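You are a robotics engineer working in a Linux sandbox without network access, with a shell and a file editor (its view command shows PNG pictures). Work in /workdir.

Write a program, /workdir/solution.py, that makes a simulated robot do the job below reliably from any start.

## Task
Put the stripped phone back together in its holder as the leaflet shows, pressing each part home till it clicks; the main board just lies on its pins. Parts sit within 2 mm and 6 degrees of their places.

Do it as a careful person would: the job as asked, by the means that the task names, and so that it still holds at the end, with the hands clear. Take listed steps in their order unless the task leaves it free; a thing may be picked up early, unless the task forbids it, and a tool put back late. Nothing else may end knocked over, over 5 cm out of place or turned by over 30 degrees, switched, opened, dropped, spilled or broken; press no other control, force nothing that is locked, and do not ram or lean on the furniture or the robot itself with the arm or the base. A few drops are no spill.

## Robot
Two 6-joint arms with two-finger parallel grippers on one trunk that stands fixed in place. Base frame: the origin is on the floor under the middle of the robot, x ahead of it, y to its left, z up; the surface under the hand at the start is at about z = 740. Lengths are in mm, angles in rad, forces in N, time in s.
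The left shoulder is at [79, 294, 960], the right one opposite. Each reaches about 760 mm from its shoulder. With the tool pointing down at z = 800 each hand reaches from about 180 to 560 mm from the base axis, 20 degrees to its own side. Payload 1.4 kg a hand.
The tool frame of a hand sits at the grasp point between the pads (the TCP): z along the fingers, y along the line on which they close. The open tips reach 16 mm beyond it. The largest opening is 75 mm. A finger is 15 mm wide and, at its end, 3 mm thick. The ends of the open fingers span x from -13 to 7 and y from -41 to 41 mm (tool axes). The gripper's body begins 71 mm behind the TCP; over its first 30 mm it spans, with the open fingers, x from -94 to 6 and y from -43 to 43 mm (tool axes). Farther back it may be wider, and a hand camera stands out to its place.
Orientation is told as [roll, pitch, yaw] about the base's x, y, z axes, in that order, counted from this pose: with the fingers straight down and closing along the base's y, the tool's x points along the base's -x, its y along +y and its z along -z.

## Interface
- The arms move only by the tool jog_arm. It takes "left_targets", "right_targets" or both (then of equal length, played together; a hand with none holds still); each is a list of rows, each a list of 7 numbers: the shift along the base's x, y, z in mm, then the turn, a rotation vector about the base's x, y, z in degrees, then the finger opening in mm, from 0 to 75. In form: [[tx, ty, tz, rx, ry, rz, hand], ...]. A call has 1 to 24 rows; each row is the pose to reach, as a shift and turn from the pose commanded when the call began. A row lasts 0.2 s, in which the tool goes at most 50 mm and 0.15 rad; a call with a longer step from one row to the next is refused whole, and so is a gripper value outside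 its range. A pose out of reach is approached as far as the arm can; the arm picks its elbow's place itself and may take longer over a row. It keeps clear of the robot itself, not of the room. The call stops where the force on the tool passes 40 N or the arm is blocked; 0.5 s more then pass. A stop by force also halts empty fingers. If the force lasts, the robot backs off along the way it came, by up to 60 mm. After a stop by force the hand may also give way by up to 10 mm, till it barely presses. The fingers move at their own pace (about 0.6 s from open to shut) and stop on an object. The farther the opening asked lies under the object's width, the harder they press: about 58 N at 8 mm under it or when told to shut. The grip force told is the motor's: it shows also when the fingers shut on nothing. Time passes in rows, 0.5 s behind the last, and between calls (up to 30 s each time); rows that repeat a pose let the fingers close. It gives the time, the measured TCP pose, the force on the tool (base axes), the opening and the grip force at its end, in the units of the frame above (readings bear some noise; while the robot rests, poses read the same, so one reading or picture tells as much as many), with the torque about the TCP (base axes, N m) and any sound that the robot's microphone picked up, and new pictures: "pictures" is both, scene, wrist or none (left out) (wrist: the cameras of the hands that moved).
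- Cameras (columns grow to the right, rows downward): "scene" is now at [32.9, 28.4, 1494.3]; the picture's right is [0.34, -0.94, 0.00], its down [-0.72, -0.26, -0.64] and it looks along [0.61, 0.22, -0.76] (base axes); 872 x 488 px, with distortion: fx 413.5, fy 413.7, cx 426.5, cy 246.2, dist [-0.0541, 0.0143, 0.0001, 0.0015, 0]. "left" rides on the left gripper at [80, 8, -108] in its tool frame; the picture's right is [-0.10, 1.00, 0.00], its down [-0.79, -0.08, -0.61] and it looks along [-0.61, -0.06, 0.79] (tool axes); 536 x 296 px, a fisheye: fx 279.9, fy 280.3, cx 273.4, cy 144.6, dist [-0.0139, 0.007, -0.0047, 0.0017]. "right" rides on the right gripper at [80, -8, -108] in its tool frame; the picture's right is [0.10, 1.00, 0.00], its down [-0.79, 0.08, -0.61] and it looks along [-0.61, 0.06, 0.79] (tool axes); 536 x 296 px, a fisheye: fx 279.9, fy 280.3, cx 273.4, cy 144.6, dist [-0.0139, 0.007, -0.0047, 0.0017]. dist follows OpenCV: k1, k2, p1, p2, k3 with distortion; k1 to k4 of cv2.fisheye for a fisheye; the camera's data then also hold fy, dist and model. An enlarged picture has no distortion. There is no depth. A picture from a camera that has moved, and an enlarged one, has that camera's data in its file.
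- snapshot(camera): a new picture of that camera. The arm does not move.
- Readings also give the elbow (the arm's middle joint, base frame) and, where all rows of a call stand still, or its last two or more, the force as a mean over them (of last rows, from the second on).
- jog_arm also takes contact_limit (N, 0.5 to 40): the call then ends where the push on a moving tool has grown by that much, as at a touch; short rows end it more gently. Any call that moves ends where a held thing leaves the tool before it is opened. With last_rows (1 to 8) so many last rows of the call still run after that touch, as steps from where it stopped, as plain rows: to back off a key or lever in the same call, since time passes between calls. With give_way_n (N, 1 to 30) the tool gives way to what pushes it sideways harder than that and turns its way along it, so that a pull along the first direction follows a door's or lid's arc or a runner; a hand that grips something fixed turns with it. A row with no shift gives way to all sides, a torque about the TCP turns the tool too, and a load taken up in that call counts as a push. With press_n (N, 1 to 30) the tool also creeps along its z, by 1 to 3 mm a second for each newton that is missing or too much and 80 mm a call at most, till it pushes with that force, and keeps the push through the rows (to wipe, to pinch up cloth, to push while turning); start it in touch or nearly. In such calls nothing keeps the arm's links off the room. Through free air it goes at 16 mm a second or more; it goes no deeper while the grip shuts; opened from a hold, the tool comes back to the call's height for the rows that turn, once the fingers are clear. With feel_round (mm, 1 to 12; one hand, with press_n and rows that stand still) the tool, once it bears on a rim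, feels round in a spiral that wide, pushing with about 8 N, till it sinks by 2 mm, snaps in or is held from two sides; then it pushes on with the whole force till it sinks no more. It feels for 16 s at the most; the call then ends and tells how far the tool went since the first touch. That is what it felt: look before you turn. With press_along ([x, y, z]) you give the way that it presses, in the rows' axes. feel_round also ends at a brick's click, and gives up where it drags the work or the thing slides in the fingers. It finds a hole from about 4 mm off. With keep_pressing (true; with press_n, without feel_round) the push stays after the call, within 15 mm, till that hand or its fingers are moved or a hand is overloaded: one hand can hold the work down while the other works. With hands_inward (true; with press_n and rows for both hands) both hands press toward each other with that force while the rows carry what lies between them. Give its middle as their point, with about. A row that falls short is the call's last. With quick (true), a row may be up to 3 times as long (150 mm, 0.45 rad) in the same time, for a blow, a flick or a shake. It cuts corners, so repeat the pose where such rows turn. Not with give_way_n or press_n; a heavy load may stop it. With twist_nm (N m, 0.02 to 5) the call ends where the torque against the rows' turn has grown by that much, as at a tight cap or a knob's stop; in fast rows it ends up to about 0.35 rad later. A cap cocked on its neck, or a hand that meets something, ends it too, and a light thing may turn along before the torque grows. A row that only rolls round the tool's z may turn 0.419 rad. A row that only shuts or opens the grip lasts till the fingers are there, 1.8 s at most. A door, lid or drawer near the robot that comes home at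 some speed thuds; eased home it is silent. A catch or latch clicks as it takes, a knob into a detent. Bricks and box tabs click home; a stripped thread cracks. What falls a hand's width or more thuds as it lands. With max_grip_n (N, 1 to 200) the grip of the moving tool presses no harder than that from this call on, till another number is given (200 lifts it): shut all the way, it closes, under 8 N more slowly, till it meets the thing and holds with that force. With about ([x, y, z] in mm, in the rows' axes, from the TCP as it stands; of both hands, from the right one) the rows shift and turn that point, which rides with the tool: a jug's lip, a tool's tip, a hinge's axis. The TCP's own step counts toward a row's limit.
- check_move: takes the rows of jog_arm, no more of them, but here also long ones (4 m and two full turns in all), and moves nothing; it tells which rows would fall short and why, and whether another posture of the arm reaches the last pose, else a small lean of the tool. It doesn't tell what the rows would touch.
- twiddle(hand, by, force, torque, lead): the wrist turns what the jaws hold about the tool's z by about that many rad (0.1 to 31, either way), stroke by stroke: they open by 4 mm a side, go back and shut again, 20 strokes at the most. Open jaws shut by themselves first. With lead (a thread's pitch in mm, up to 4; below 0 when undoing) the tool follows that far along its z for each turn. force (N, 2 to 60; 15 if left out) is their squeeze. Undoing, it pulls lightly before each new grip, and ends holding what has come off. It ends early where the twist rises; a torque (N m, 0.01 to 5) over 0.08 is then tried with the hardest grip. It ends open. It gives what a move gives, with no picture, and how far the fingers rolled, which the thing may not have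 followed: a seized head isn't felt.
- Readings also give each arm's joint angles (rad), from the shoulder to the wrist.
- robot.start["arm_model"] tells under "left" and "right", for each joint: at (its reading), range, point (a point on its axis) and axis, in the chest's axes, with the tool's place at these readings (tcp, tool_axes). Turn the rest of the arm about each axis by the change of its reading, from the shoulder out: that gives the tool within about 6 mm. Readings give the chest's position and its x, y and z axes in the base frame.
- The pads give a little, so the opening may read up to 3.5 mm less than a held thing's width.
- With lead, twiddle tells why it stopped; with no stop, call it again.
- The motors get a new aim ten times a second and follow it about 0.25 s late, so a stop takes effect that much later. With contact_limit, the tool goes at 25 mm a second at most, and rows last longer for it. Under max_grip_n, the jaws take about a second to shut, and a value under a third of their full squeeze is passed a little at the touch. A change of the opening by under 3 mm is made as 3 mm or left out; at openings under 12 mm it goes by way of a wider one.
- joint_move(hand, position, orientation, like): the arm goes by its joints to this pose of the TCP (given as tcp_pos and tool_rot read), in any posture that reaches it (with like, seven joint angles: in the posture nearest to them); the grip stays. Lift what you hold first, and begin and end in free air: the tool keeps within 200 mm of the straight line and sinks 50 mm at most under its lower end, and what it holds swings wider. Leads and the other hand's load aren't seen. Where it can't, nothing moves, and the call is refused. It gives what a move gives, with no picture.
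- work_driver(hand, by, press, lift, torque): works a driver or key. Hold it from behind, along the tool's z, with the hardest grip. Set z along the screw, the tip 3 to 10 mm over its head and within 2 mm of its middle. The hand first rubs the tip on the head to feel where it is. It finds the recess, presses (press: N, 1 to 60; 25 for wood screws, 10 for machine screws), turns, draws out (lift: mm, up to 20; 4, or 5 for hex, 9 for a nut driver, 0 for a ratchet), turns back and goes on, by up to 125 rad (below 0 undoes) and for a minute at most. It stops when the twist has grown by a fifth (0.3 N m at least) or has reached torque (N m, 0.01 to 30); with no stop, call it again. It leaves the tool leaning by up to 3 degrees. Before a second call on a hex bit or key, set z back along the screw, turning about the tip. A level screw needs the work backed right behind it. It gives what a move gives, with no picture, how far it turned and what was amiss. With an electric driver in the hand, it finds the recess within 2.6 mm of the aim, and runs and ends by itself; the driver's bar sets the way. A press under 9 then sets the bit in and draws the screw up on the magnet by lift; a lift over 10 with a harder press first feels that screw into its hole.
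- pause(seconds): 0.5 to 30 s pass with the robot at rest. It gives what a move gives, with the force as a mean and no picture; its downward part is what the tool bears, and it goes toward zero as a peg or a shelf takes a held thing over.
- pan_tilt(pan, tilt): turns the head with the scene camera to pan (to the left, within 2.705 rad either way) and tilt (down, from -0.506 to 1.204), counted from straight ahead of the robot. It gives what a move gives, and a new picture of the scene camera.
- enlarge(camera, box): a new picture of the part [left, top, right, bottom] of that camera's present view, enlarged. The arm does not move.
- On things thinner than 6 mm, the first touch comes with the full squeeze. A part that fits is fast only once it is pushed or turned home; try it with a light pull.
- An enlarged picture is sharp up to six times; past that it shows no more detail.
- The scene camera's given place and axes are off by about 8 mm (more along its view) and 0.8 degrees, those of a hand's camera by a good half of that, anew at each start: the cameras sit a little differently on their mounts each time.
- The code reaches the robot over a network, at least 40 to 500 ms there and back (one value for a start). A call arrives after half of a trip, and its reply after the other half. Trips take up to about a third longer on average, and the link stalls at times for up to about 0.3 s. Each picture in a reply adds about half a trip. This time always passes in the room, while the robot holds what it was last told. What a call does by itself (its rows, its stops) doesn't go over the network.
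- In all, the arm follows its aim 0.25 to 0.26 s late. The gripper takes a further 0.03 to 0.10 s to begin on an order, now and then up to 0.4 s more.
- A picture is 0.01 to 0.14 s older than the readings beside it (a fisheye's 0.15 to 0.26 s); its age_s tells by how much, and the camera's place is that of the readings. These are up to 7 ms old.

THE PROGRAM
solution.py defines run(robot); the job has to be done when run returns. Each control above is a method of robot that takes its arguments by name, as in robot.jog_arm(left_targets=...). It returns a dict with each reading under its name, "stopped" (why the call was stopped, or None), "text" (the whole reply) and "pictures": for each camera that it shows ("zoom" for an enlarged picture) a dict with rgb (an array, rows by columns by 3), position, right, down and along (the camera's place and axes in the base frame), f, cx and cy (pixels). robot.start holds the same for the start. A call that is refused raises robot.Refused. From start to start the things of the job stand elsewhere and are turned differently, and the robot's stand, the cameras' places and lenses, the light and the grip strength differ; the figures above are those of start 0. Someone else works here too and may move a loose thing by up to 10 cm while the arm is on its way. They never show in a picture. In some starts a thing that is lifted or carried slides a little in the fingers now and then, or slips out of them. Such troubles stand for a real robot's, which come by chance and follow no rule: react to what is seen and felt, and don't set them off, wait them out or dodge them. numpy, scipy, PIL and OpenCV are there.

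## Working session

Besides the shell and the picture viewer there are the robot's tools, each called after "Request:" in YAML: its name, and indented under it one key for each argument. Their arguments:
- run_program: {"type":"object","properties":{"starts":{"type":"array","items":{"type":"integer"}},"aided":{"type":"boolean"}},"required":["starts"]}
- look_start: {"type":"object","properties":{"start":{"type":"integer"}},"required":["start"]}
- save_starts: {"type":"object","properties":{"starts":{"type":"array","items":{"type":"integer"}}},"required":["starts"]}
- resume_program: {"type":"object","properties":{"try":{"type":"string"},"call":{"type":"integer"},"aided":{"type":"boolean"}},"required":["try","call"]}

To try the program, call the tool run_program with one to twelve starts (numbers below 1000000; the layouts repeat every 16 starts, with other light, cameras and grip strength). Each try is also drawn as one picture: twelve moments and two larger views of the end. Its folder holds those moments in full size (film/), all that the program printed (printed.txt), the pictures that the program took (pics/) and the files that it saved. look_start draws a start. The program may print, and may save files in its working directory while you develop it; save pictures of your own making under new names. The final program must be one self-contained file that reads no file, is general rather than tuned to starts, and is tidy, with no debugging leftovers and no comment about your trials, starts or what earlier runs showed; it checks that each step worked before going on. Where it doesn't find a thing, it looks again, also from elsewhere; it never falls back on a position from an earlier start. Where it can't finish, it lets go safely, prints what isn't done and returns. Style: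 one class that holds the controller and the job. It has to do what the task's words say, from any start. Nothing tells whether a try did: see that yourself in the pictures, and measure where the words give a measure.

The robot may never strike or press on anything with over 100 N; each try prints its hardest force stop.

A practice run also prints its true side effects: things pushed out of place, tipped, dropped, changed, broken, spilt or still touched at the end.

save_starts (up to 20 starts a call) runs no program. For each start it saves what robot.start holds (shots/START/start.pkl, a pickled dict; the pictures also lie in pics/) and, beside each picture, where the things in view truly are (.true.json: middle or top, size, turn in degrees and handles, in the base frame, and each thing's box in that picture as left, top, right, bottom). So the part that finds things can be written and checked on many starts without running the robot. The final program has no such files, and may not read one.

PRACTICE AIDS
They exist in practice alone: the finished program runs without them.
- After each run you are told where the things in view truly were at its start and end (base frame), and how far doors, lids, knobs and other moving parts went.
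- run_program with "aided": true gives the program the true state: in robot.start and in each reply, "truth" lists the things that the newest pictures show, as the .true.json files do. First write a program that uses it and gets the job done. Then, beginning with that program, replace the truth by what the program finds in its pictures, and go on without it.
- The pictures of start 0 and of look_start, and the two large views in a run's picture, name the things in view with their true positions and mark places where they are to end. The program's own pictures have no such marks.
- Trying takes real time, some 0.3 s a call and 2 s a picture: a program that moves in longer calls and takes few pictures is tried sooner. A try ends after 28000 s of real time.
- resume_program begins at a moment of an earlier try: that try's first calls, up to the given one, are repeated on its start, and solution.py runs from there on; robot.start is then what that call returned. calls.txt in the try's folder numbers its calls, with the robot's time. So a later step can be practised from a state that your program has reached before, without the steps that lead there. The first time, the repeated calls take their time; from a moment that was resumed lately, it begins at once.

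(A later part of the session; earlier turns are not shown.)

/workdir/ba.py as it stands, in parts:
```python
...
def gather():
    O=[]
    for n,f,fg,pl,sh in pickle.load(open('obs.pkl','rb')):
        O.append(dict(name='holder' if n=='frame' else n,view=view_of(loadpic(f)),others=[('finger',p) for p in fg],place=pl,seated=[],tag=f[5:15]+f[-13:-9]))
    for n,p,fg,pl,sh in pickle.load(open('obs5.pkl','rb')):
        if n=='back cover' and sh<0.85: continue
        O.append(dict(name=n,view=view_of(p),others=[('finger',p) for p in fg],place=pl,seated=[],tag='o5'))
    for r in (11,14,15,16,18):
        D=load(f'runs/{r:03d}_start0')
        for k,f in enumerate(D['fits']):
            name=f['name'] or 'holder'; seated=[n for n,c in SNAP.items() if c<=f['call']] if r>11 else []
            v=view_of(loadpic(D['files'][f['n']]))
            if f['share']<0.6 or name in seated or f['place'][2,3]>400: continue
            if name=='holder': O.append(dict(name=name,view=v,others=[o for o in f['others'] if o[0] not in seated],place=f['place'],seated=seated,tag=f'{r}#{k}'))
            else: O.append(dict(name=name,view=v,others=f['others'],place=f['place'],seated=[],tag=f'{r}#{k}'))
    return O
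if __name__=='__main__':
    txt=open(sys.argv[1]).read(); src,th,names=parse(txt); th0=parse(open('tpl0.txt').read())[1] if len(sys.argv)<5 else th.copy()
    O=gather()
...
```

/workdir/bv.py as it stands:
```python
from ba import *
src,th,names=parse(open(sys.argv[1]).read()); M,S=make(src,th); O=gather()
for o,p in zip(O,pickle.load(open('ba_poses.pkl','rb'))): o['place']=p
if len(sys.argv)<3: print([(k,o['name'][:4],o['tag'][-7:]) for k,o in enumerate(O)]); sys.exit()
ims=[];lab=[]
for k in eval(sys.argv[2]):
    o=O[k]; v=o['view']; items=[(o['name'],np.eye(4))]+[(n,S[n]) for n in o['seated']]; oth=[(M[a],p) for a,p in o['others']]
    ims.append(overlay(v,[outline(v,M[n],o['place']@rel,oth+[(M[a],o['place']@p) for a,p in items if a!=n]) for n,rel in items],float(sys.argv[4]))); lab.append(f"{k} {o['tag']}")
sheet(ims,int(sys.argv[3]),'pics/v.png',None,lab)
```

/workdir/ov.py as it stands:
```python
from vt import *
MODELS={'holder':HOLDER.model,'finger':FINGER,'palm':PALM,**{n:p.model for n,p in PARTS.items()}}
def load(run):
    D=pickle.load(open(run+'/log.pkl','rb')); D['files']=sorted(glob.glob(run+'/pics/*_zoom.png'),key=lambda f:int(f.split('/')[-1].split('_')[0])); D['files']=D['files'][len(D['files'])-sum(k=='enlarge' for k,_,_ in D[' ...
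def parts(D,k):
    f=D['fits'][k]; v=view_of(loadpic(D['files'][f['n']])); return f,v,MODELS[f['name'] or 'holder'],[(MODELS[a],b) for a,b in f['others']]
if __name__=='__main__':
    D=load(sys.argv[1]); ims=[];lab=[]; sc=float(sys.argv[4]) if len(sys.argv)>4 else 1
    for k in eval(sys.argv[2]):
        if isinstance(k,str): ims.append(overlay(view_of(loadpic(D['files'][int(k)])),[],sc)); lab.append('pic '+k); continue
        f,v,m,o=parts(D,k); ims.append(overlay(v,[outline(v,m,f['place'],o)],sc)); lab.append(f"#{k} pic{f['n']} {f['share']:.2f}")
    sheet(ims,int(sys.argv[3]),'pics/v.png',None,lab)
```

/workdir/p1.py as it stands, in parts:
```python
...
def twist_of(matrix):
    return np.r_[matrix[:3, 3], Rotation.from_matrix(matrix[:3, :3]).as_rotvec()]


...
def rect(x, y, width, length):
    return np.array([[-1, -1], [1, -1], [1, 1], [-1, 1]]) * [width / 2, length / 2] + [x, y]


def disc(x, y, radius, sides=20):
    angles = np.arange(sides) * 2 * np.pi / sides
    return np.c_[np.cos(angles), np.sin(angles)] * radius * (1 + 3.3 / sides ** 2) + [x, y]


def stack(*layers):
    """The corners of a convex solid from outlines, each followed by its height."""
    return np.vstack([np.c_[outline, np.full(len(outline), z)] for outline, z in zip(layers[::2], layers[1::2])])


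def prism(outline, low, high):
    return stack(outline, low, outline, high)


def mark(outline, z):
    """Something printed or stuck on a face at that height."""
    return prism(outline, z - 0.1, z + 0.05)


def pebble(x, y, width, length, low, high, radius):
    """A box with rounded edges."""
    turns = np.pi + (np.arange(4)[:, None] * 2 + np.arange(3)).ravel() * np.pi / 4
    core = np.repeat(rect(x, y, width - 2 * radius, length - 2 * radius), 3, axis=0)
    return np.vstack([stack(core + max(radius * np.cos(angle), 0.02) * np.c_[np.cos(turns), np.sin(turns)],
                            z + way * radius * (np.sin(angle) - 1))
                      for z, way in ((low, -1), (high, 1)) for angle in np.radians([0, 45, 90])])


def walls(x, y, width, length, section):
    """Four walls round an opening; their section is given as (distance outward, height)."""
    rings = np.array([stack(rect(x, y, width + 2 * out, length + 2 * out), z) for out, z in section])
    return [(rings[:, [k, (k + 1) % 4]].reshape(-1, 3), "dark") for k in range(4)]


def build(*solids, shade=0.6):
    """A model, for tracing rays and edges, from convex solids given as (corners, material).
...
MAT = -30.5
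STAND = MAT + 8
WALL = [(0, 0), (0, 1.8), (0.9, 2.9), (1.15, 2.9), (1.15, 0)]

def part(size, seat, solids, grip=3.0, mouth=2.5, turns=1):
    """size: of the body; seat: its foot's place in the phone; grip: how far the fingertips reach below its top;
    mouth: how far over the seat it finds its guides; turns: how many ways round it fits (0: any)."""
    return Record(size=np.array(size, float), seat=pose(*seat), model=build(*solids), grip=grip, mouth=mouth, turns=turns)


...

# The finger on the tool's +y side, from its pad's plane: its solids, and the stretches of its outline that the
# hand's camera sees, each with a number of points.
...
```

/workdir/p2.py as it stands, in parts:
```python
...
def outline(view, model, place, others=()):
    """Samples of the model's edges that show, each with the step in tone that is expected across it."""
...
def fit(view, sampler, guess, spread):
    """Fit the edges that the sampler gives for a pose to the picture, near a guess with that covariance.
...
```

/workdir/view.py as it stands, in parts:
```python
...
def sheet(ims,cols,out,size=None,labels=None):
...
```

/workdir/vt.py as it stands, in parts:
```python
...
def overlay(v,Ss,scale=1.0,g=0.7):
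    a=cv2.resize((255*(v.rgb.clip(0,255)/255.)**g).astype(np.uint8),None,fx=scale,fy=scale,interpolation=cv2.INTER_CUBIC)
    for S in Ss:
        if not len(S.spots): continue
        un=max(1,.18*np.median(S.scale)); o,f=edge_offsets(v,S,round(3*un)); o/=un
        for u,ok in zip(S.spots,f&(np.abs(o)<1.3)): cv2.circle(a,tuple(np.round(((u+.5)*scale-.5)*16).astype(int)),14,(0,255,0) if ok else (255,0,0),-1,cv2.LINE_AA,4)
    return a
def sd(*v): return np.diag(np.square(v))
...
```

```bash
cd /workdir && python3 - <<'E'
import re
s=open('p1.py').read()
a=s.index('def pebble'); b=s.index('def walls')
s=s[:a]+'''def pebble(x, y, width, length, low, high, edge, corner):
    """A box whose upper edges and upright corners are rounded with these radii."""
    turns = np.pi + (np.arange(4)[:, None] * 2 + np.arange(3)).ravel() * np.pi / 4
    core = np.repeat(rect(x, y, width - 2 * corner, length - 2 * corner), 3, axis=0)
    return np.vstack([stack(core + (corner - inset) * np.c_[np.cos(turns), np.sin(turns)], z)
                      for inset, z in ((0, low), (0, high - edge), (0.3 * edge, high - 0.3 * edge), (edge, high))])


'''+s[b:]
s=s.replace('z - 0.1, z + 0.05)','z - 0.1, z + 0.01)')
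open('p1.py','w').write(s)
t=open('tpl0.txt').read()
t=t.replace('0, 6, «0.5»)','«pl=0.1», 6, «pe=0.5», «pc=0.8»)').replace('0, 4, «0.5»)','«0», 4, «0.5», «0.9»)').replace('0, 7, «0.7»)','«0.1», 7, «0.7», «1.1»)').replace('0, 10, «2»)','«0», 10, «1.5», «2.2»)')
t=t.replace('«sh=6.2» + 1','7').replace('«sh=6.2»','6').replace('«6.05»','6').replace('«bh=7.05»','7').replace('«10.05»','10').replace('«lh=6.1» + 0.05','«lh=6.25» + 0.02').replace('«lh=6.1»','«lh=6.25»').replace('«0.05»','0')
t=t.replace('«8.6», 0.2)','«8.7», 0.03)').replace('«16.5»','«17»')
t=t.replace('pebble(0, 0, «100», «164», MAT, «hb=-18», «2»)','pebble(0, 0, 100, 164, MAT, «hb=-17», «1», «3.5»)')
t=t.replace('«-6», -0.05, «1.5»)','-6, -0.05, «1.2», «2»)').replace('«-1.8», «0.6»)','«-1.6», «0.3», «0.8»)').replace('«hb=-18»','«hb=-17»').replace('y * «73», «1», 6), «-0.6»','y * «70.3», «1», 6), «-0.4»')
open('tpl0.txt','w').write(t)
E
sed -i "s/if f\['share'\]<0.6 or/if (r,k) in ((18,14),(18,16),(18,36),(18,34),(18,38),(18,32)) or f['share']<0.6 or/" ba.py; rm -f ba_poses.pkl; time python3 ba.py tpl0.txt tpl1.txt 6
```

```text
0 1.21 {'motor': (0.944, 0.271), 'main board': (0.921, 0.409), 'back cover': (0.905, 0.393), 'shield': (0.924, 0.221), 'camera': (0.859, 0.453), 'loudspeaker': (0.879, 0.243), 'charging port': (0.904, 0.394), 'battery': (0.893, 0.3), 'holder': (0.781, 0.513), 'earpiece': (0.961, 0.307)}
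1 1.43 {'motor': (0.959, 0.274), 'main board': (0.936, 0.313), 'back cover': (0.954, 0.25), 'shield': (0.935, 0.23), 'camera': (0.893, 0.363), 'loudspeaker': (0.886, 0.197), 'charging port': (0.911, 0.361), 'battery': (0.956, 0.246), 'holder': (0.83, 0.384), 'earpiece': (0.964, 0.234)}
2 0.84 {'motor': (0.957, 0.268), 'main board': (0.947, 0.308), 'back cover': (0.955, 0.218), 'shield': (0.947, 0.217), 'camera': (0.891, 0.355), 'loudspeaker': (0.896, 0.193), 'charging port': (0.91, 0.405), 'battery': (0.949, 0.227), 'holder': (0.837, 0.365), 'earpiece': (0.969, 0.248)}
3 0.49 {'motor': (0.958, 0.275), 'main board': (0.942, 0.298), 'back cover': (0.958, 0.223), 'shield': (0.95, 0.202), 'camera': (0.89, 0.357), 'loudspeaker': (0.903, 0.2), 'charging port': (0.916, 0.378), 'battery': (0.929, 0.245), 'holder': (0.85, 0.36), 'earpiece': (0.97, 0.244)}
4 0.93 {'motor': (0.966, 0.276), 'main board': (0.939, 0.301), 'back cover': (0.954, 0.218), 'shield': (0.949, 0.187), 'camera': (0.889, 0.355), 'loudspeaker': (0.897, 0.199), 'charging port': (0.908, 0.41), 'battery': (0.936, 0.24), 'holder': (0.856, 0.367), 'earpiece': (0.965, 0.218)}
5 0.6 {'motor': (0.948, 0.271), 'main board': (0.935, 0.295), 'back cover': (0.957, 0.223), 'shield': (0.95, 0.185), 'camera': (0.892, 0.358), 'loudspeaker': (0.9, 0.208), 'charging port': (0.916, 0.39), 'battery': (0.938, 0.266), 'holder': (0.855, 0.356), 'earpiece': (0.959, 0.224)}
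PARTS = {
    "camera": part((18, 16, 6), (-15, 51.05, 0), [
        (pebble(0, 0, 18, 16, -0.02, 6, 0.42, 0.8), "metal"), (prism(disc(0, 2.06, 5), 6, 7.41), "dark"),
        (mark(disc(0, 2.06, 2.28), 7.41), "blue"), (mark(rect(0, -6, 12.18, 3.34), 6), "strip")]),
    "earpiece": part((20, 11, 6), (12.96, 53.54, 0), [
        (pebble(0, 0, 20, 11, -0.02, 6, 0.42, 0.8), "white"), (mark(rect(0, 2.14, 14.05, 3.56), 6), "dark"),
        (mark(rect(0, -3.49, 12.06, 3.34), 6), "strip")]),
    "charging port": part((16, 15, 6), (0, -51.87, 0), [
        (pebble(0, 0, 16, 15, -0.02, 6, 0.42, 0.8), "blue"), (prism(rect(0, -3.3, 8, 7.4), 6, 6.3), "metal"),
        (mark(rect(0, 5.39, 12.15, 3.34), 6), "strip")]),
    "loudspeaker": part((14, 17, 6), (17.42, -50.92, 0), [
        (pebble(0, 0, 14, 17, -0.02, 6, 0.42, 0.8), "dark"), (mark(rect(0, -1.76, 10.07, 9.63), 6.13), "white"),
        (mark(rect(0, -1.76, 7.57, 7.04), 6.13 + 0.02), "grey"), (mark(rect(0, 6.39, 10.21, 3.34), 6), "strip")]),
    "motor": part((12, 12, 6), (-17.38, -51.93, 0), [
        (stack(disc(0, 0, 6), 0, disc(0, 0, 6), 5.46, disc(0, 0, 5.76), 6), "gold"), (mark(disc(0, 0, 4.22), 6), "dark")], turns=0),
    "main board": part((48, 22, 1.6), (0, 28.1, 2.32), [
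        (prism(rect(0, 0, 48, 22), 0, 1.6), "green"),
        (stack(rect(0, 0, 26.93, 14.87), 1.6, rect(0, 0, 26.93, 14.87), 3.01, rect(0, 0, 24.98, 12.23), 4), "dark"),
        (mark(rect(-20.12, -3.94, 6.1, 10.14), 1.6), "white"), (mark(disc(-20, 6, 1.69, 12), 1.6), "grey"),
        (mark(disc(20, -3, 1.69, 12), 1.6), "grey")], grip=2.6, mouth=4.2),
    "shield": part((30, 18, 4), (0, 28.1, 2.32 + 1.6), [(pebble(0, 0, 30, 18, 0.1, 4, 0.01, 0.88), "metal")], grip=2.8, mouth=2, turns=2),
    "battery": part((44, 52, 7), (0, -12.98, 0), [
        (pebble(0, 0, 44, 52, 0.05, 7, 0, 0.81), "dark"), (mark(rect(0, 19.13, 42.35, 3.22), 7), "yellow"),
        (mark(rect(0, 23.54, 20.24, 3.34), 7), "strip"), (mark(rect(-6.32, -19.04, 21.12, 6.25), 7), "white")], grip=3.5),
    "back cover": part((58, 128, 10), (0, 0, 0), [
        (pebble(0, 0, 58, 128, 0.63, 10, 1.03, 2.74), "orange"),
        (prism(rect(0, -64, 8.65, 0.03), 2.5, 5.9), "dark"),
        *[(mark(disc(17 + x, -51.97 + y, 0.6, 6), 10), "grey") for x in (-3, 0, 3) for y in (-3, 0, 3)],
        (mark(disc(-15.05, 53.11, 6.98), 10), "dark"), (mark(disc(-2.01, 53.12, 1.95, 12), 10), "white")], grip=6.5),
}

HOLDER = Record(size=np.array([100.0, 164, 0]), turns=1, model=build(
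    (pebble(0, 0, 100, 164, MAT, -17.13, 0.76, 5.2), "dark"),
    (pebble(0, 0, 58.08, 127.53, -6, -0.05, 0.82, 2.21), "dark"),
    (prism(rect(0, 0, 51.55, 124.19), -4, 0), "metal"),
    *[(pebble(0, way * 70.08, 31.29, 11.54, -17.13, -1.85, -0, 0.4), "metal") for way in (-1, 1)],
    *[(mark(disc(x * 9, y * 69.97, 0.91, 6), -0.73), "dark") for x in (-1, 1) for y in (-1, 1)],
    *walls(0, 0, 51.55, 124.19, [(0, 0), (0, 2.4), (1.08, 2.4), (2.12, 0.02), (2.12, 0)]),
    *[wall for name in ("camera", "earpiece", "charging port", "loudspeaker", "motor", "battery")
      for wall in walls(*PARTS[name].seat[:2, 3], *PARTS[name].size[:2] + 0.49, [(0, 0), (0, 2.07), (0.55, 2.74), (1.15, 2.74), (1.15, 0)])],
    *[(mark(rect(*PARTS[name].seat[:2, 3] + [0, y], width, 3.27), 0), "strip") for name, y, width in [
        ("camera", -5.56, 14.12), ("earpiece", -3.17, 16.29), ("battery", 23.6, 20.06), ("charging port", 4.99, 12.13), ("loudspeaker", 6.04, 10.08)]],
    (prism(rect(0, 28.02, 11.99, 11.99), 0, 2.28), "pink"),
    *[(prism(rect(x * 20.48, 28.91, 6.94, 18.5), 0, 2.32), "steel") for x in (-1, 1)],
    *[(stack(disc(x, 28.1 + y, 1.29, 8), 2.4, disc(x, 28.1 + y, 1.29, 8), 5.32, disc(x, 28.1 + y, 0.4, 8), 7.38), "steel")
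      for x, y in ((-20, 6), (20, -3))], shade=0))

unsure [(20, np.float64(-3.3), np.float64(0.5)), (21, np.float64(8.0), np.float64(0.5)), (22, np.float64(7.4), np.float64(0.5)), (23, np.float64(6.3), np.float64(0.5)), (46, np.float64(24.98), np.float64(0.36)), (47, np.float64(12.23), np.float64(0.18)), (73, np.float64(2.5), np.float64(0.5)), (88, np.float64(127.53), np.float64(0.25)), (90, np.float64(2.21), np.float64(0.15)), (106, np.float64(0.02), np.float64(0.11)), (116, np.float64(16.29), np.float64(0.15)), (127, np.float64(28.91), np.float64(0.26)), (129, np.float64(18.5), np.float64(0.45))]
{'earpiece': [0.05, 0.11, 0.11, -0.01], 'charging port': [0.04, -0.1, 0.32, -0.0], 'camera': [-0.06, 0.12, 0.08, -0.0], 'motor': [-0.02, -0.07, 0.1, 0.0], 'loudspeaker': [0.04, -0.05, 0.25, -0.0], 'main board': [0.28, 0.39, 0.1, -0.0], 'shield': [0.21, 0.57, -0.19, 0.0], 'battery': [0.04, -0.02, -0.12, -0.0]}
[(99, 'back cover', 'o5', np.float64(0.6)), (111, 'holder', '15#0', np.float64(0.61))]
real	0m44.567s
user	1m7.984s
sys	0m1.409s
```

```bash
cd /workdir && cat > tpl2.txt <<'E'
PARTS = {
    "camera": part((18, 16, 6), (-15, 51, 0), [
        (pebble(0, 0, 18, 16, 0, 6, «pe=0.42», «pc=0.8»), "metal"), (prism(disc(0, 2, «5»), 6, «ch=7.41»), "dark"),
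        (mark(disc(0, 2, «2.28»), «ch=7.41»), "blue"), (mark(rect(0, -6, «12.15», «sw=3.3»), 6), "strip")]),
    "earpiece": part((20, 11, 6), (13, 53.5, 0), [
        (pebble(0, 0, 20, 11, 0, 6, «pe=0.42», «pc=0.8»), "white"), (mark(rect(0, «2.14», «14.05», «3.56»), 6), "dark"),
        (mark(rect(0, -3.5, «12.1», «sw=3.3»), 6), "strip")]),
    "charging port": part((16, 15, 6), (0, -52, 0), [
        (pebble(0, 0, 16, 15, 0, 6, «pe=0.42», «pc=0.8»), "blue"), (mark(rect(0, «-3.3», «8», «7.4»), 6.2), "metal"),
        (mark(rect(0, «5.4», «12.15», «sw=3.3»), 6), "strip")]),
    "loudspeaker": part((14, 17, 6), (17.5, -51, 0), [
        (pebble(0, 0, 14, 17, 0, 6, «pe=0.42», «pc=0.8»), "dark"), (mark(rect(0, «ly=-1.75», «10.07», «9.63»), 6.1), "white"),
        (mark(rect(0, «ly=-1.75», «7.6», «7.05»), 6.12), "grey"), (mark(rect(0, «6.4», «10.2», «sw=3.3»), 6), "strip")]),
    "motor": part((12, 12, 6), (-17.5, -52, 0), [
        (stack(disc(0, 0, 6), 0, disc(0, 0, 6), 5.5, disc(0, 0, «5.7»), 6), "gold"), (mark(disc(0, 0, «4.2»), 6), "dark")], turns=0),
    "main board": part((48, 22, 1.6), (0, 28, «bz=2.35»), [
        (prism(rect(0, 0, 48, 22), 0, 1.6), "green"),
        (stack(rect(0, 0, 27, 15), 1.6, rect(0, 0, 27, 15), «3», rect(0, 0, «25», «12.5»), 4), "dark"),
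        (mark(rect(«-20.1», «-3.95», «6.1», «10.1»), 1.6), "white"), (mark(disc(-20, 6, «hr=1.7», 12), 1.6), "grey"),
        (mark(disc(20, -3, «hr=1.7», 12), 1.6), "grey")], grip=2.6, mouth=4.2),
    "shield": part((30, 18, 4), (0, 28, «bz=2.35» + 1.6), [(pebble(0, 0, 30, 18, 0, 4, 0.3, «0.9»), "metal")], grip=2.8, mouth=2, turns=2),
    "battery": part((44, 52, 7), (0, -13, 0), [
        (pebble(0, 0, 44, 52, 0, 7, 0.4, «0.8»), "dark"), (mark(rect(0, «19.1», «42.2», «3.2»), 7), "yellow"),
        (mark(rect(0, 23.5, «20.2», «sw=3.3»), 7), "strip"), (mark(rect(«-6.3», «-19», «21.1», «6.25»), 7), "white")], grip=3.5),
    "back cover": part((58, 128, 10), (0, 0, 0), [
        (pebble(0, 0, 58, 128, «0.6», 10, «1.05», «2.7»), "orange"),
        (prism(rect(0, -64, «8.65», 0.03), «3.1», «5.9»), "dark"),
        *[(mark(disc(x, y, «0.6», 6), 10), "grey") for x in (14, 17, 20) for y in (-55, -52, -49)],
        (mark(disc(-15, 53, «7»), 10), "dark"), (mark(disc(-2, 53, «1.95», 12), 10), "white")], grip=6.5),
}

HOLDER = Record(size=np.array([100.0, 164, 0]), turns=1, model=build(
    (pebble(0, 0, 100, 164, MAT, «hb=-17.1», «0.8», «5.2»), "dark"),
    (pebble(0, 0, 58, 128, -6, -0.05, «0.9», «2.5»), "dark"),
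    (prism(rect(0, 0, «iw=51.6», «il=124»), -4, 0), "metal"),
    *[(prism(rect(0, y, «31.3», «11.6»), «hb=-17.1», «-1.85»), "metal") for y in (-70, 70)],
    *[(mark(disc(x, y, «0.9», 6), «-0.7»), "dark") for x in (-9, 9) for y in (-70, 70)],
    *walls(0, 0, «iw=51.6», «il=124», [(0, 0), (0, «rh=2.5»), («1.08», «rh=2.5»), («2.1», 0)]),
    *[wall for name in ("camera", "earpiece", "charging port", "loudspeaker", "motor", "battery")
      for wall in walls(*PARTS[name].seat[:2, 3], *PARTS[name].size[:2] + «0.5», [(0, 0), (0, «2.05»), («0.55», «wh=2.75»), («wo=1.15», «wh=2.75»), («wo=1.15», 0)])],
    *[(mark(rect(x, y, width, «3.27»), 0), "strip") for x, y, width in [
        (-15, «45.45», «14.1»), (13, «50.35», «16.2»), (0, «10.6», «20.1»), (0, «-47», «12.1»), (17.5, «-45», «10.1»)]],
    (prism(rect(0, 28, 12, 12), 0, «2.3»), "pink"),
    *[(prism(rect(x, «28.5», 7, «18.5»), 0, «bz=2.35»), "steel") for x in (-20.5, 20.5)],
    *[(stack(disc(x, y, «pr=1.3», 8), 2.4, disc(x, y, «pr=1.3», 8), «5.3», disc(x, y, 0.4, 8), «7.4»), "steel")
      for x, y in ((-20, 34), (20, 25))], shade=0))
E
time python3 ba.py tpl2.txt tpl3.txt 5 own; python3 bv.py tpl3.txt "[100,101,102,105,92,86,173,174,111,171,136,157]" 4 0.9
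```

```text
0 0.29 {'motor': (0.96, 0.286), 'main board': (0.929, 0.33), 'back cover': (0.945, 0.222), 'shield': (0.931, 0.231), 'camera': (0.854, 0.359), 'loudspeaker': (0.901, 0.213), 'charging port': (0.907, 0.418), 'battery': (0.923, 0.283), 'holder': (0.796, 0.401), 'earpiece': (0.96, 0.239)}
1 0.2 {'motor': (0.963, 0.276), 'main board': (0.943, 0.317), 'back cover': (0.945, 0.223), 'shield': (0.936, 0.219), 'camera': (0.892, 0.358), 'loudspeaker': (0.899, 0.219), 'charging port': (0.901, 0.384), 'battery': (0.924, 0.274), 'holder': (0.84, 0.371), 'earpiece': (0.969, 0.214)}
2 0.09 {'motor': (0.96, 0.274), 'main board': (0.953, 0.316), 'back cover': (0.944, 0.222), 'shield': (0.936, 0.219), 'camera': (0.891, 0.359), 'loudspeaker': (0.896, 0.206), 'charging port': (0.904, 0.408), 'battery': (0.924, 0.27), 'holder': (0.847, 0.364), 'earpiece': (0.964, 0.225)}
3 0.12 {'motor': (0.96, 0.274), 'main board': (0.954, 0.316), 'back cover': (0.947, 0.222), 'shield': (0.936, 0.219), 'camera': (0.891, 0.362), 'loudspeaker': (0.904, 0.212), 'charging port': (0.908, 0.396), 'battery': (0.925, 0.271), 'holder': (0.85, 0.359), 'earpiece': (0.964, 0.23)}
4 0.1 {'motor': (0.965, 0.285), 'main board': (0.952, 0.319), 'back cover': (0.945, 0.226), 'shield': (0.936, 0.219), 'camera': (0.889, 0.359), 'loudspeaker': (0.896, 0.212), 'charging port': (0.905, 0.41), 'battery': (0.925, 0.27), 'holder': (0.853, 0.361), 'earpiece': (0.974, 0.228)}
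PARTS = {
    "camera": part((18, 16, 6), (-15, 51, 0), [
        (pebble(0, 0, 18, 16, 0, 6, 0.43, 0.8), "metal"), (prism(disc(0, 2, 4.99), 6, 7.44), "dark"),
        (mark(disc(0, 2, 2.27), 7.44), "blue"), (mark(rect(0, -6, 12.18, 3.35), 6), "strip")]),
    "earpiece": part((20, 11, 6), (13, 53.5, 0), [
        (pebble(0, 0, 20, 11, 0, 6, 0.43, 0.8), "white"), (mark(rect(0, 2.14, 14.06, 3.58), 6), "dark"),
        (mark(rect(0, -3.5, 12.07, 3.35), 6), "strip")]),
    "charging port": part((16, 15, 6), (0, -52, 0), [
        (pebble(0, 0, 16, 15, 0, 6, 0.43, 0.8), "blue"), (mark(rect(0, -3.31, 7.86, 7.5), 6.2), "metal"),
        (mark(rect(0, 5.38, 12.16, 3.35), 6), "strip")]),
    "loudspeaker": part((14, 17, 6), (17.5, -51, 0), [
        (pebble(0, 0, 14, 17, 0, 6, 0.43, 0.8), "dark"), (mark(rect(0, -1.76, 10.08, 9.64), 6.1), "white"),
        (mark(rect(0, -1.76, 7.57, 7.04), 6.12), "grey"), (mark(rect(0, 6.39, 10.22, 3.35), 6), "strip")]),
    "motor": part((12, 12, 6), (-17.5, -52, 0), [
        (stack(disc(0, 0, 6), 0, disc(0, 0, 6), 5.5, disc(0, 0, 5.76), 6), "gold"), (mark(disc(0, 0, 4.23), 6), "dark")], turns=0),
    "main board": part((48, 22, 1.6), (0, 28, 2.36), [
        (prism(rect(0, 0, 48, 22), 0, 1.6), "green"),
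        (stack(rect(0, 0, 27, 15), 1.6, rect(0, 0, 27, 15), 2.83, rect(0, 0, 25.4, 12.11), 4), "dark"),
        (mark(rect(-20.13, -3.95, 6.08, 10.15), 1.6), "white"), (mark(disc(-20, 6, 1.68, 12), 1.6), "grey"),
        (mark(disc(20, -3, 1.68, 12), 1.6), "grey")], grip=2.6, mouth=4.2),
    "shield": part((30, 18, 4), (0, 28, 2.36 + 1.6), [(pebble(0, 0, 30, 18, 0, 4, 0.3, 0.88), "metal")], grip=2.8, mouth=2, turns=2),
    "battery": part((44, 52, 7), (0, -13, 0), [
        (pebble(0, 0, 44, 52, 0, 7, 0.4, 0.77), "dark"), (mark(rect(0, 19.05, 42.33, 3.26), 7), "yellow"),
        (mark(rect(0, 23.5, 20.26, 3.35), 7), "strip"), (mark(rect(-6.34, -19.07, 21.13, 6.28), 7), "white")], grip=3.5),
    "back cover": part((58, 128, 10), (0, 0, 0), [
        (pebble(0, 0, 58, 128, 0.64, 10, 1.11, 2.75), "orange"),
        (prism(rect(0, -64, 8.65, 0.03), 3.1, 5.9), "dark"),
        *[(mark(disc(x, y, 0.6, 6), 10), "grey") for x in (14, 17, 20) for y in (-55, -52, -49)],
        (mark(disc(-15, 53, 6.98), 10), "dark"), (mark(disc(-2, 53, 1.94, 12), 10), "white")], grip=6.5),
}

HOLDER = Record(size=np.array([100.0, 164, 0]), turns=1, model=build(
    (pebble(0, 0, 100, 164, MAT, -17.4, 0.33, 5.23), "dark"),
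    (pebble(0, 0, 58, 128, -6, -0.05, 0.66, 2.72), "dark"),
    (prism(rect(0, 0, 51.62, 124.33), -4, 0), "metal"),
    *[(prism(rect(0, y, 31.29, 11.83), -17.4, -2.05), "metal") for y in (-70, 70)],
    *[(mark(disc(x, y, 0.91, 6), -0.72), "dark") for x in (-9, 9) for y in (-70, 70)],
    *walls(0, 0, 51.62, 124.33, [(0, 0), (0, 2.48), (0.62, 2.48), (2.04, 0)]),
    *[wall for name in ("camera", "earpiece", "charging port", "loudspeaker", "motor", "battery")
      for wall in walls(*PARTS[name].seat[:2, 3], *PARTS[name].size[:2] + 0.53, [(0, 0), (0, 2.14), (0.44, 2.71), (1.14, 2.71), (1.14, 0)])],
    *[(mark(rect(x, y, width, 3.26), 0), "strip") for x, y, width in [
        (-15, 45.5, 14.15), (13, 50.32, 16.32), (0, 10.6, 20.07), (0, -46.93, 12.15), (17.5, -44.92, 10.11)]],
    (prism(rect(0, 28, 12, 12), 0, 2.27), "pink"),
    *[(prism(rect(x, 28.73, 7, 18.62), 0, 2.36), "steel") for x in (-20.5, 20.5)],
    *[(stack(disc(x, y, 1.29, 8), 2.4, disc(x, y, 1.29, 8), 5.34, disc(x, y, 0.4, 8), 7.42), "steel")
      for x, y in ((-20, 34), (20, 25))], shade=0))

unsure [(27, np.float64(25.4), np.float64(0.35)), (28, np.float64(12.11), np.float64(0.18)), (48, np.float64(3.1), np.float64(0.5)), (77, np.float64(16.32), np.float64(0.15)), (85, np.float64(28.73), np.float64(0.26)), (86, np.float64(18.62), np.float64(0.45))]
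{'earpiece': [0.03, 0.2, 0.05, -0.01], 'charging port': [-0.01, 0.02, 0.38, -0.0], 'camera': [-0.09, 0.2, 0.03, -0.0], 'motor': [0.03, -0.02, 0.27, 0.0], 'loudspeaker': [-0.06, -0.02, 0.35, -0.0], 'main board': [0.3, 0.45, 0.09, -0.0], 'shield': [0.21, 0.45, 0.0, 0.0], 'battery': [0.02, 0.04, -0.08, -0.0]}
[(99, 'back cover', 'o5', np.float64(0.52)), (111, 'holder', '15#0', np.float64(0.66)), (117, 'holder', '15#8', np.float64(0.68)), (169, 'battery', '18#28', np.float64(0.66))]
real	0m28.741s
user	0m45.346s
sys	0m1.055s
```

View /workdir/pics/v.png

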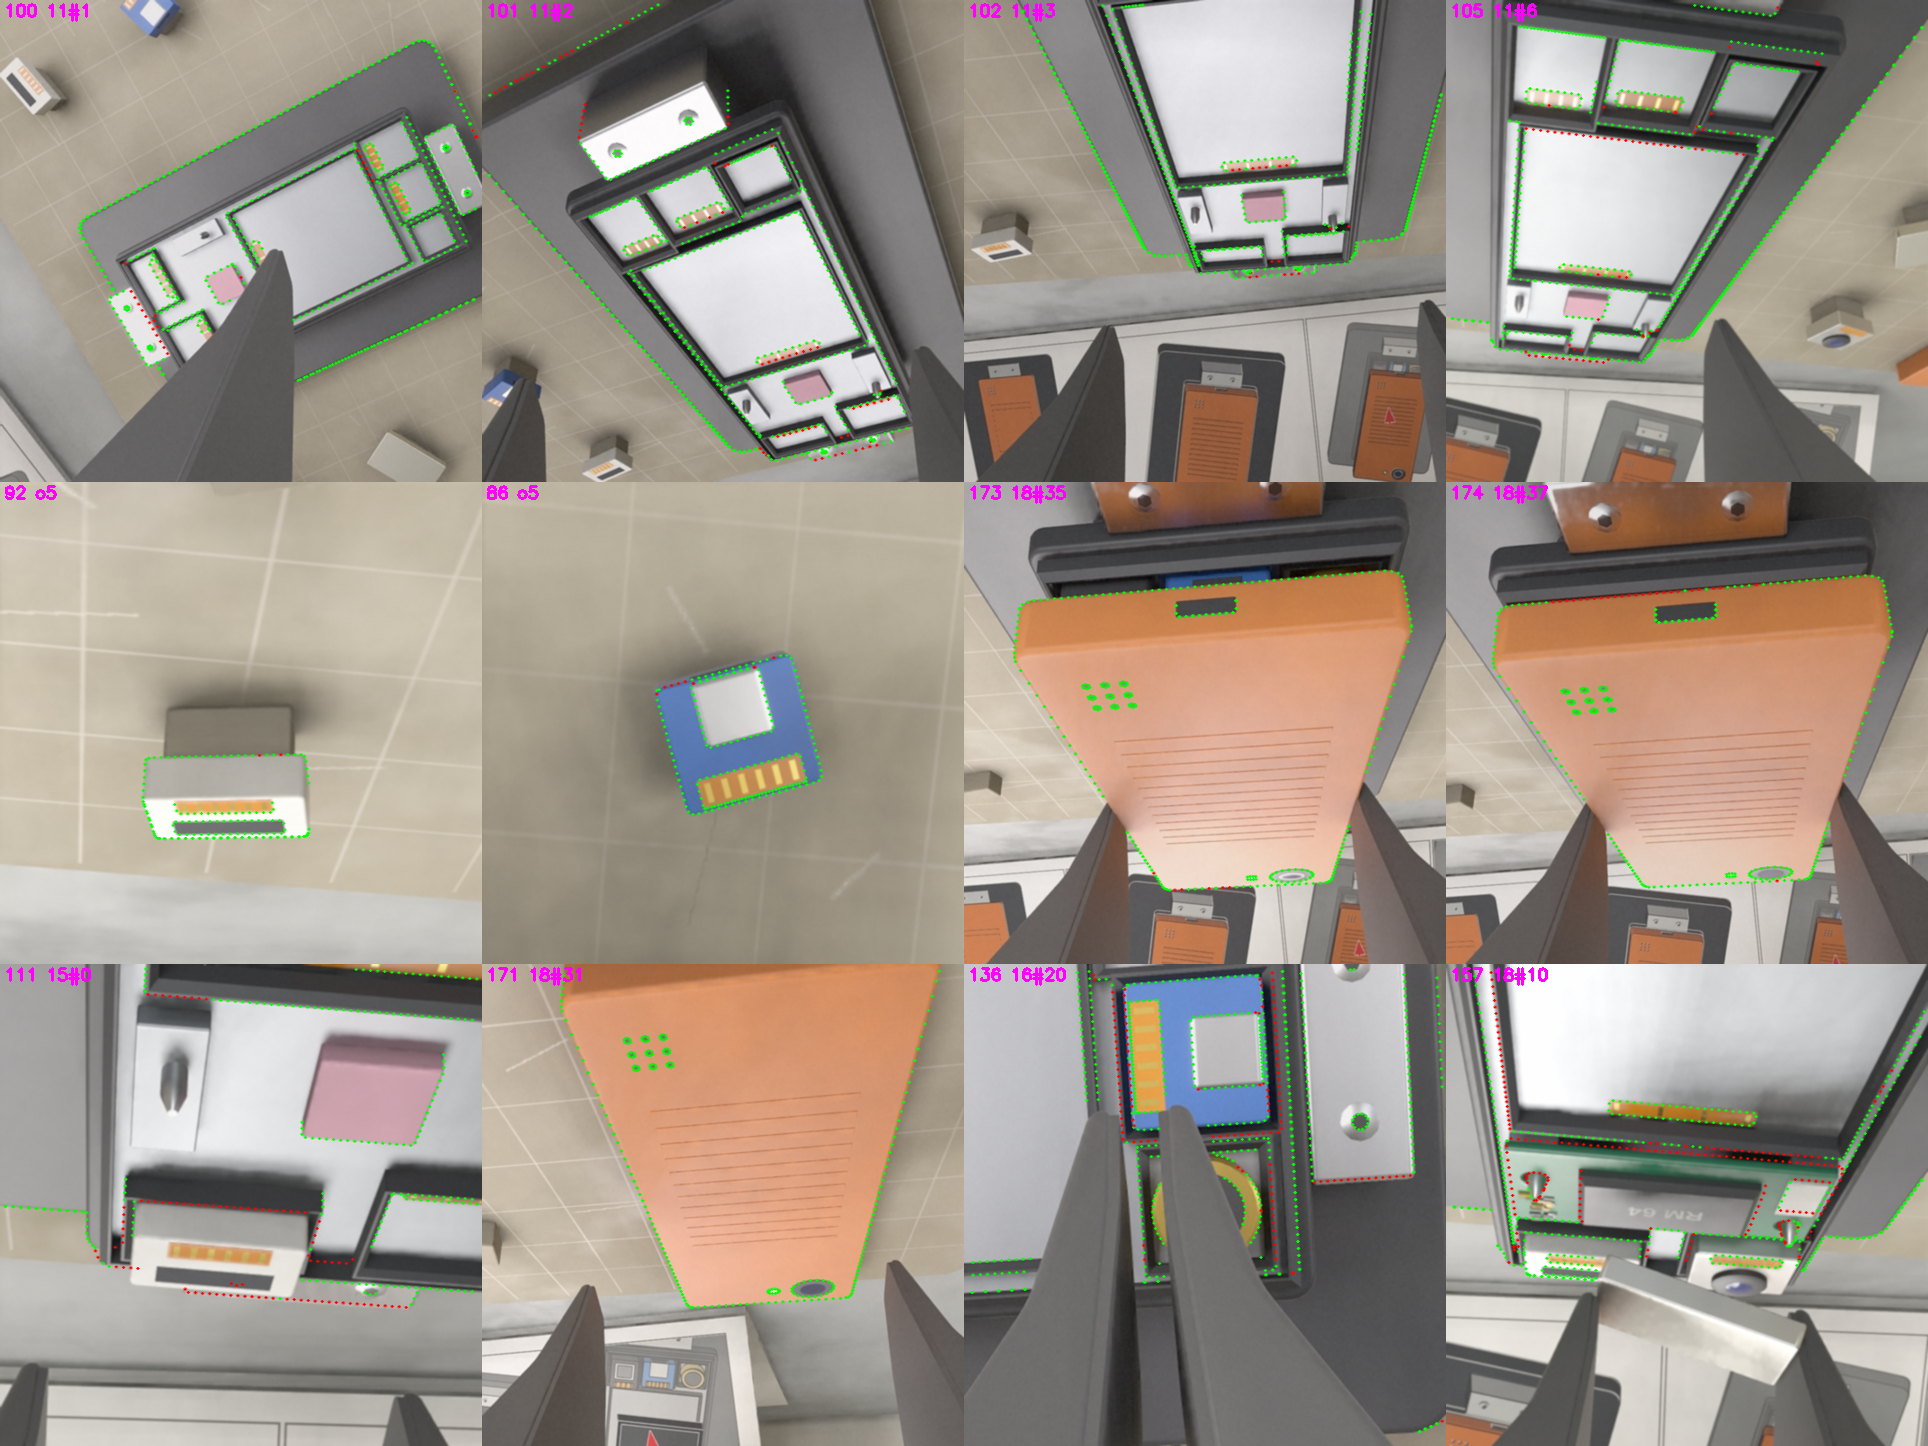

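```bash
cd /workdir && cp p1.py p1_old.py && python3 - <<'E'
s=open('p1.py').read()
a=s.index('PARTS = {'); b=s.index('# The finger on the tool')
s=s[:a]+'''def module(width, length, material):
    return pebble(0, 0, width, length, 0, 6, 0.43, 0.8), material


PARTS = {
    "camera": part((18, 16, 6), (-15, 51, 0), [
        module(18, 16, "metal"), (prism(disc(0, 2, 5), 6, 7.45), "dark"),
        (mark(disc(0, 2, 2.27), 7.45), "blue"), (mark(rect(0, -6, 12.15, 3.3), 6), "strip")]),
    "earpiece": part((20, 11, 6), (13, 53.5, 0), [
        module(20, 11, "white"), (mark(rect(0, 2.15, 14.05, 3.55), 6), "dark"),
        (mark(rect(0, -3.5, 12.1, 3.3), 6), "strip")]),
    "charging port": part((16, 15, 6), (0, -52, 0), [
        module(16, 15, "blue"), (mark(rect(0, -3.3, 7.9, 7.5), 6.2), "metal"),
        (mark(rect(0, 5.4, 12.15, 3.3), 6), "strip")]),
    "loudspeaker": part((14, 17, 6), (17.5, -51, 0), [
        module(14, 17, "dark"), (mark(rect(0, -1.75, 10.1, 9.6), 6.1), "white"),
        (mark(rect(0, -1.75, 7.6, 7.05), 6.12), "grey"), (mark(rect(0, 6.4, 10.2, 3.3), 6), "strip")]),
    "motor": part((12, 12, 6), (-17.5, -52, 0), [
        (stack(disc(0, 0, 6), 0, disc(0, 0, 6), 5.5, disc(0, 0, 5.75), 6), "gold"),
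        (mark(disc(0, 0, 4.2), 6), "dark")], turns=0),
    "main board": part((48, 22, 1.6), (0, 28, 2.4), [
        (prism(rect(0, 0, 48, 22), 0, 1.6), "green"),
        (stack(rect(0, 0, 27, 15), 1.6, rect(0, 0, 27, 15), 2.9, rect(0, 0, 25, 12.5), 4), "dark"),
        (mark(rect(-20.1, -4, 6.1, 10.1), 1.6), "white"), (mark(disc(-20, 6, 1.7, 12), 1.6), "grey"),
        (mark(disc(20, -3, 1.7, 12), 1.6), "grey")], grip=2.6, mouth=4.2),
    "shield": part((30, 18, 4), (0, 28, 4), [(pebble(0, 0, 30, 18, 0, 4, 0.3, 0.9), "metal")],
                   grip=3.4, mouth=2, turns=2),
    "battery": part((44, 52, 7), (0, -13, 0), [
        (pebble(0, 0, 44, 52, 0, 7, 0.4, 0.8), "dark"), (mark(rect(0, 19.05, 42.3, 3.25), 7), "yellow"),
        (mark(rect(0, 23.5, 20.25, 3.3), 7), "strip"), (mark(rect(-6.3, -19.05, 21.1, 6.25), 7), "white")], grip=4.2),
    "back cover": part((58, 128, 10), (0, 0, 0), [
        (pebble(0, 0, 58, 128, 0.6, 10, 1.1, 2.75), "orange"), (prism(rect(0, -64, 8.65, 0.03), 3.1, 5.9), "dark"),
        *[(mark(disc(x, y, 0.6, 6), 10), "grey") for x in (14, 17, 20) for y in (-55, -52, -49)],
        (mark(disc(-15, 53, 7), 10), "dark"), (mark(disc(-2, 53, 1.95, 12), 10), "white")], grip=6.5),
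}

HOLDER = Record(size=np.array([100.0, 164, 0]), turns=1, model=build(
    (pebble(0, 0, 100, 164, MAT, -17.4, 0.4, 5.2), "dark"),
    (pebble(0, 0, 58, 128, -6, -0.05, 0.7, 2.7), "dark"),
    (prism(rect(0, 0, 51.6, 124.3), -4, 0), "metal"),
    *[(prism(rect(0, y, 31.3, 11.8), -17.4, -2), "metal") for y in (-70, 70)],
    *[(mark(disc(x, y, 0.9, 6), -0.7), "dark") for x in (-9, 9) for y in (-70, 70)],
    *walls(0, 0, 51.6, 124.3, [(0, 0), (0, 2.5), (0.7, 2.5), (2.05, 0)]),
    *[wall for name in ("camera", "earpiece", "charging port", "loudspeaker", "motor", "battery")
      for wall in walls(*PARTS[name].seat[:2, 3], *PARTS[name].size[:2] + 0.55, WALL)],
    *[(mark(rect(x, y, width, 3.25), 0), "strip") for x, y, width in [
        (-15, 45.5, 14.15), (13, 50.35, 16.25), (0, 10.6, 20.1), (0, -46.95, 12.15), (17.5, -44.95, 10.1)]],
    (prism(rect(0, 28, 12, 12), 0, 2.25), "pink"),
    *[(prism(rect(x, 28.7, 7, 18.6), 0, 2.4), "steel") for x in (-20.5, 20.5)],
    *[(stack(disc(x, y, 1.3, 8), 2.4, disc(x, y, 1.3, 8), 5.35, disc(x, y, 0.4, 8), 7.4), "steel")
      for x, y in ((-20, 34), (20, 25))], shade=0))

'''+s[b:]
s=s.replace('WALL = [(0, 0), (0, 1.8), (0.9, 2.9), (1.15, 2.9), (1.15, 0)]','WALL = [(0, 0), (0, 2.1), (0.5, 2.75), (1.15, 2.75), (1.15, 0)]')
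open('p1.py','w').write(s)
E
cat > t9.py <<'E'
from ov import *
D=load('runs/018_start0'); ims=[]
for kh,kc in ((32,33),(34,35),(36,37),(38,39)):
    f,v,m,o=parts(D,kc); t=time.time(); rc=fit(v,lambda p:outline(v,m,p,o),f['place'],sd(1,1,1,.02,.02,.02)); t1=time.time()-t; Sc=outline(v,m,rc.place,o)
    f,v,m,o=parts(D,kh); o=[(a,rc.place if a is MODELS['back cover'] else b) for a,b in o]; t=time.time()
    rh=fit(v,lambda p:outline(v,m,p,o),f['guess'],f['prior']+sd(1,1.5,1,0,0,0)); print(round(t1,2),round(time.time()-t,2),rc.share,rh.share,rh.count,twist_of(inv(rh.place)@rc.place)*[1,1,1,57,57,57],twist_of(inv(f['guess'])@rh.place)*[1,1,1,57,57,57],np.sqrt(np.diag(rh.spread))[:3])
    ims.append(overlay(v,[outline(v,m,rh.place,o),Sc],1.3))
sheet(ims,2,'pics/v.png')
E
python3 t9.py
```

```text
0.18 0.39 0.9522058823529411 0.9047619047619048 210 [ 7.06 -2.72 17.14  1.03  0.14 -1.04] [-0.77  0.33  2.16 -0.13  0.15  0.09] [0.05 0.12 0.1 ]
0.13 0.39 0.9558823529411765 0.900523560209424 191 [ 1.41  2.2   8.11  1.4  -0.12  0.11] [-0.96  0.04  0.1  -0.1  -0.05 -0.02] [0.07 0.11 0.1 ]
0.13 0.4 0.9124087591240876 0.8716814159292036 226 [-0.95  2.42  3.29 -0.4  -0.25 -0.05] [ 1.67 -1.15  0.16 -0.11 -0.   -0.11] [0.06 0.12 0.09]
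0.12 0.4 0.9921875 1.0 193 [-0.32  2.17  2.1  -1.42  0.11 -0.25] [-0.64 -1.42 -0.22  0.04  0.11  0.15] [0.08 0.52 0.24]
```

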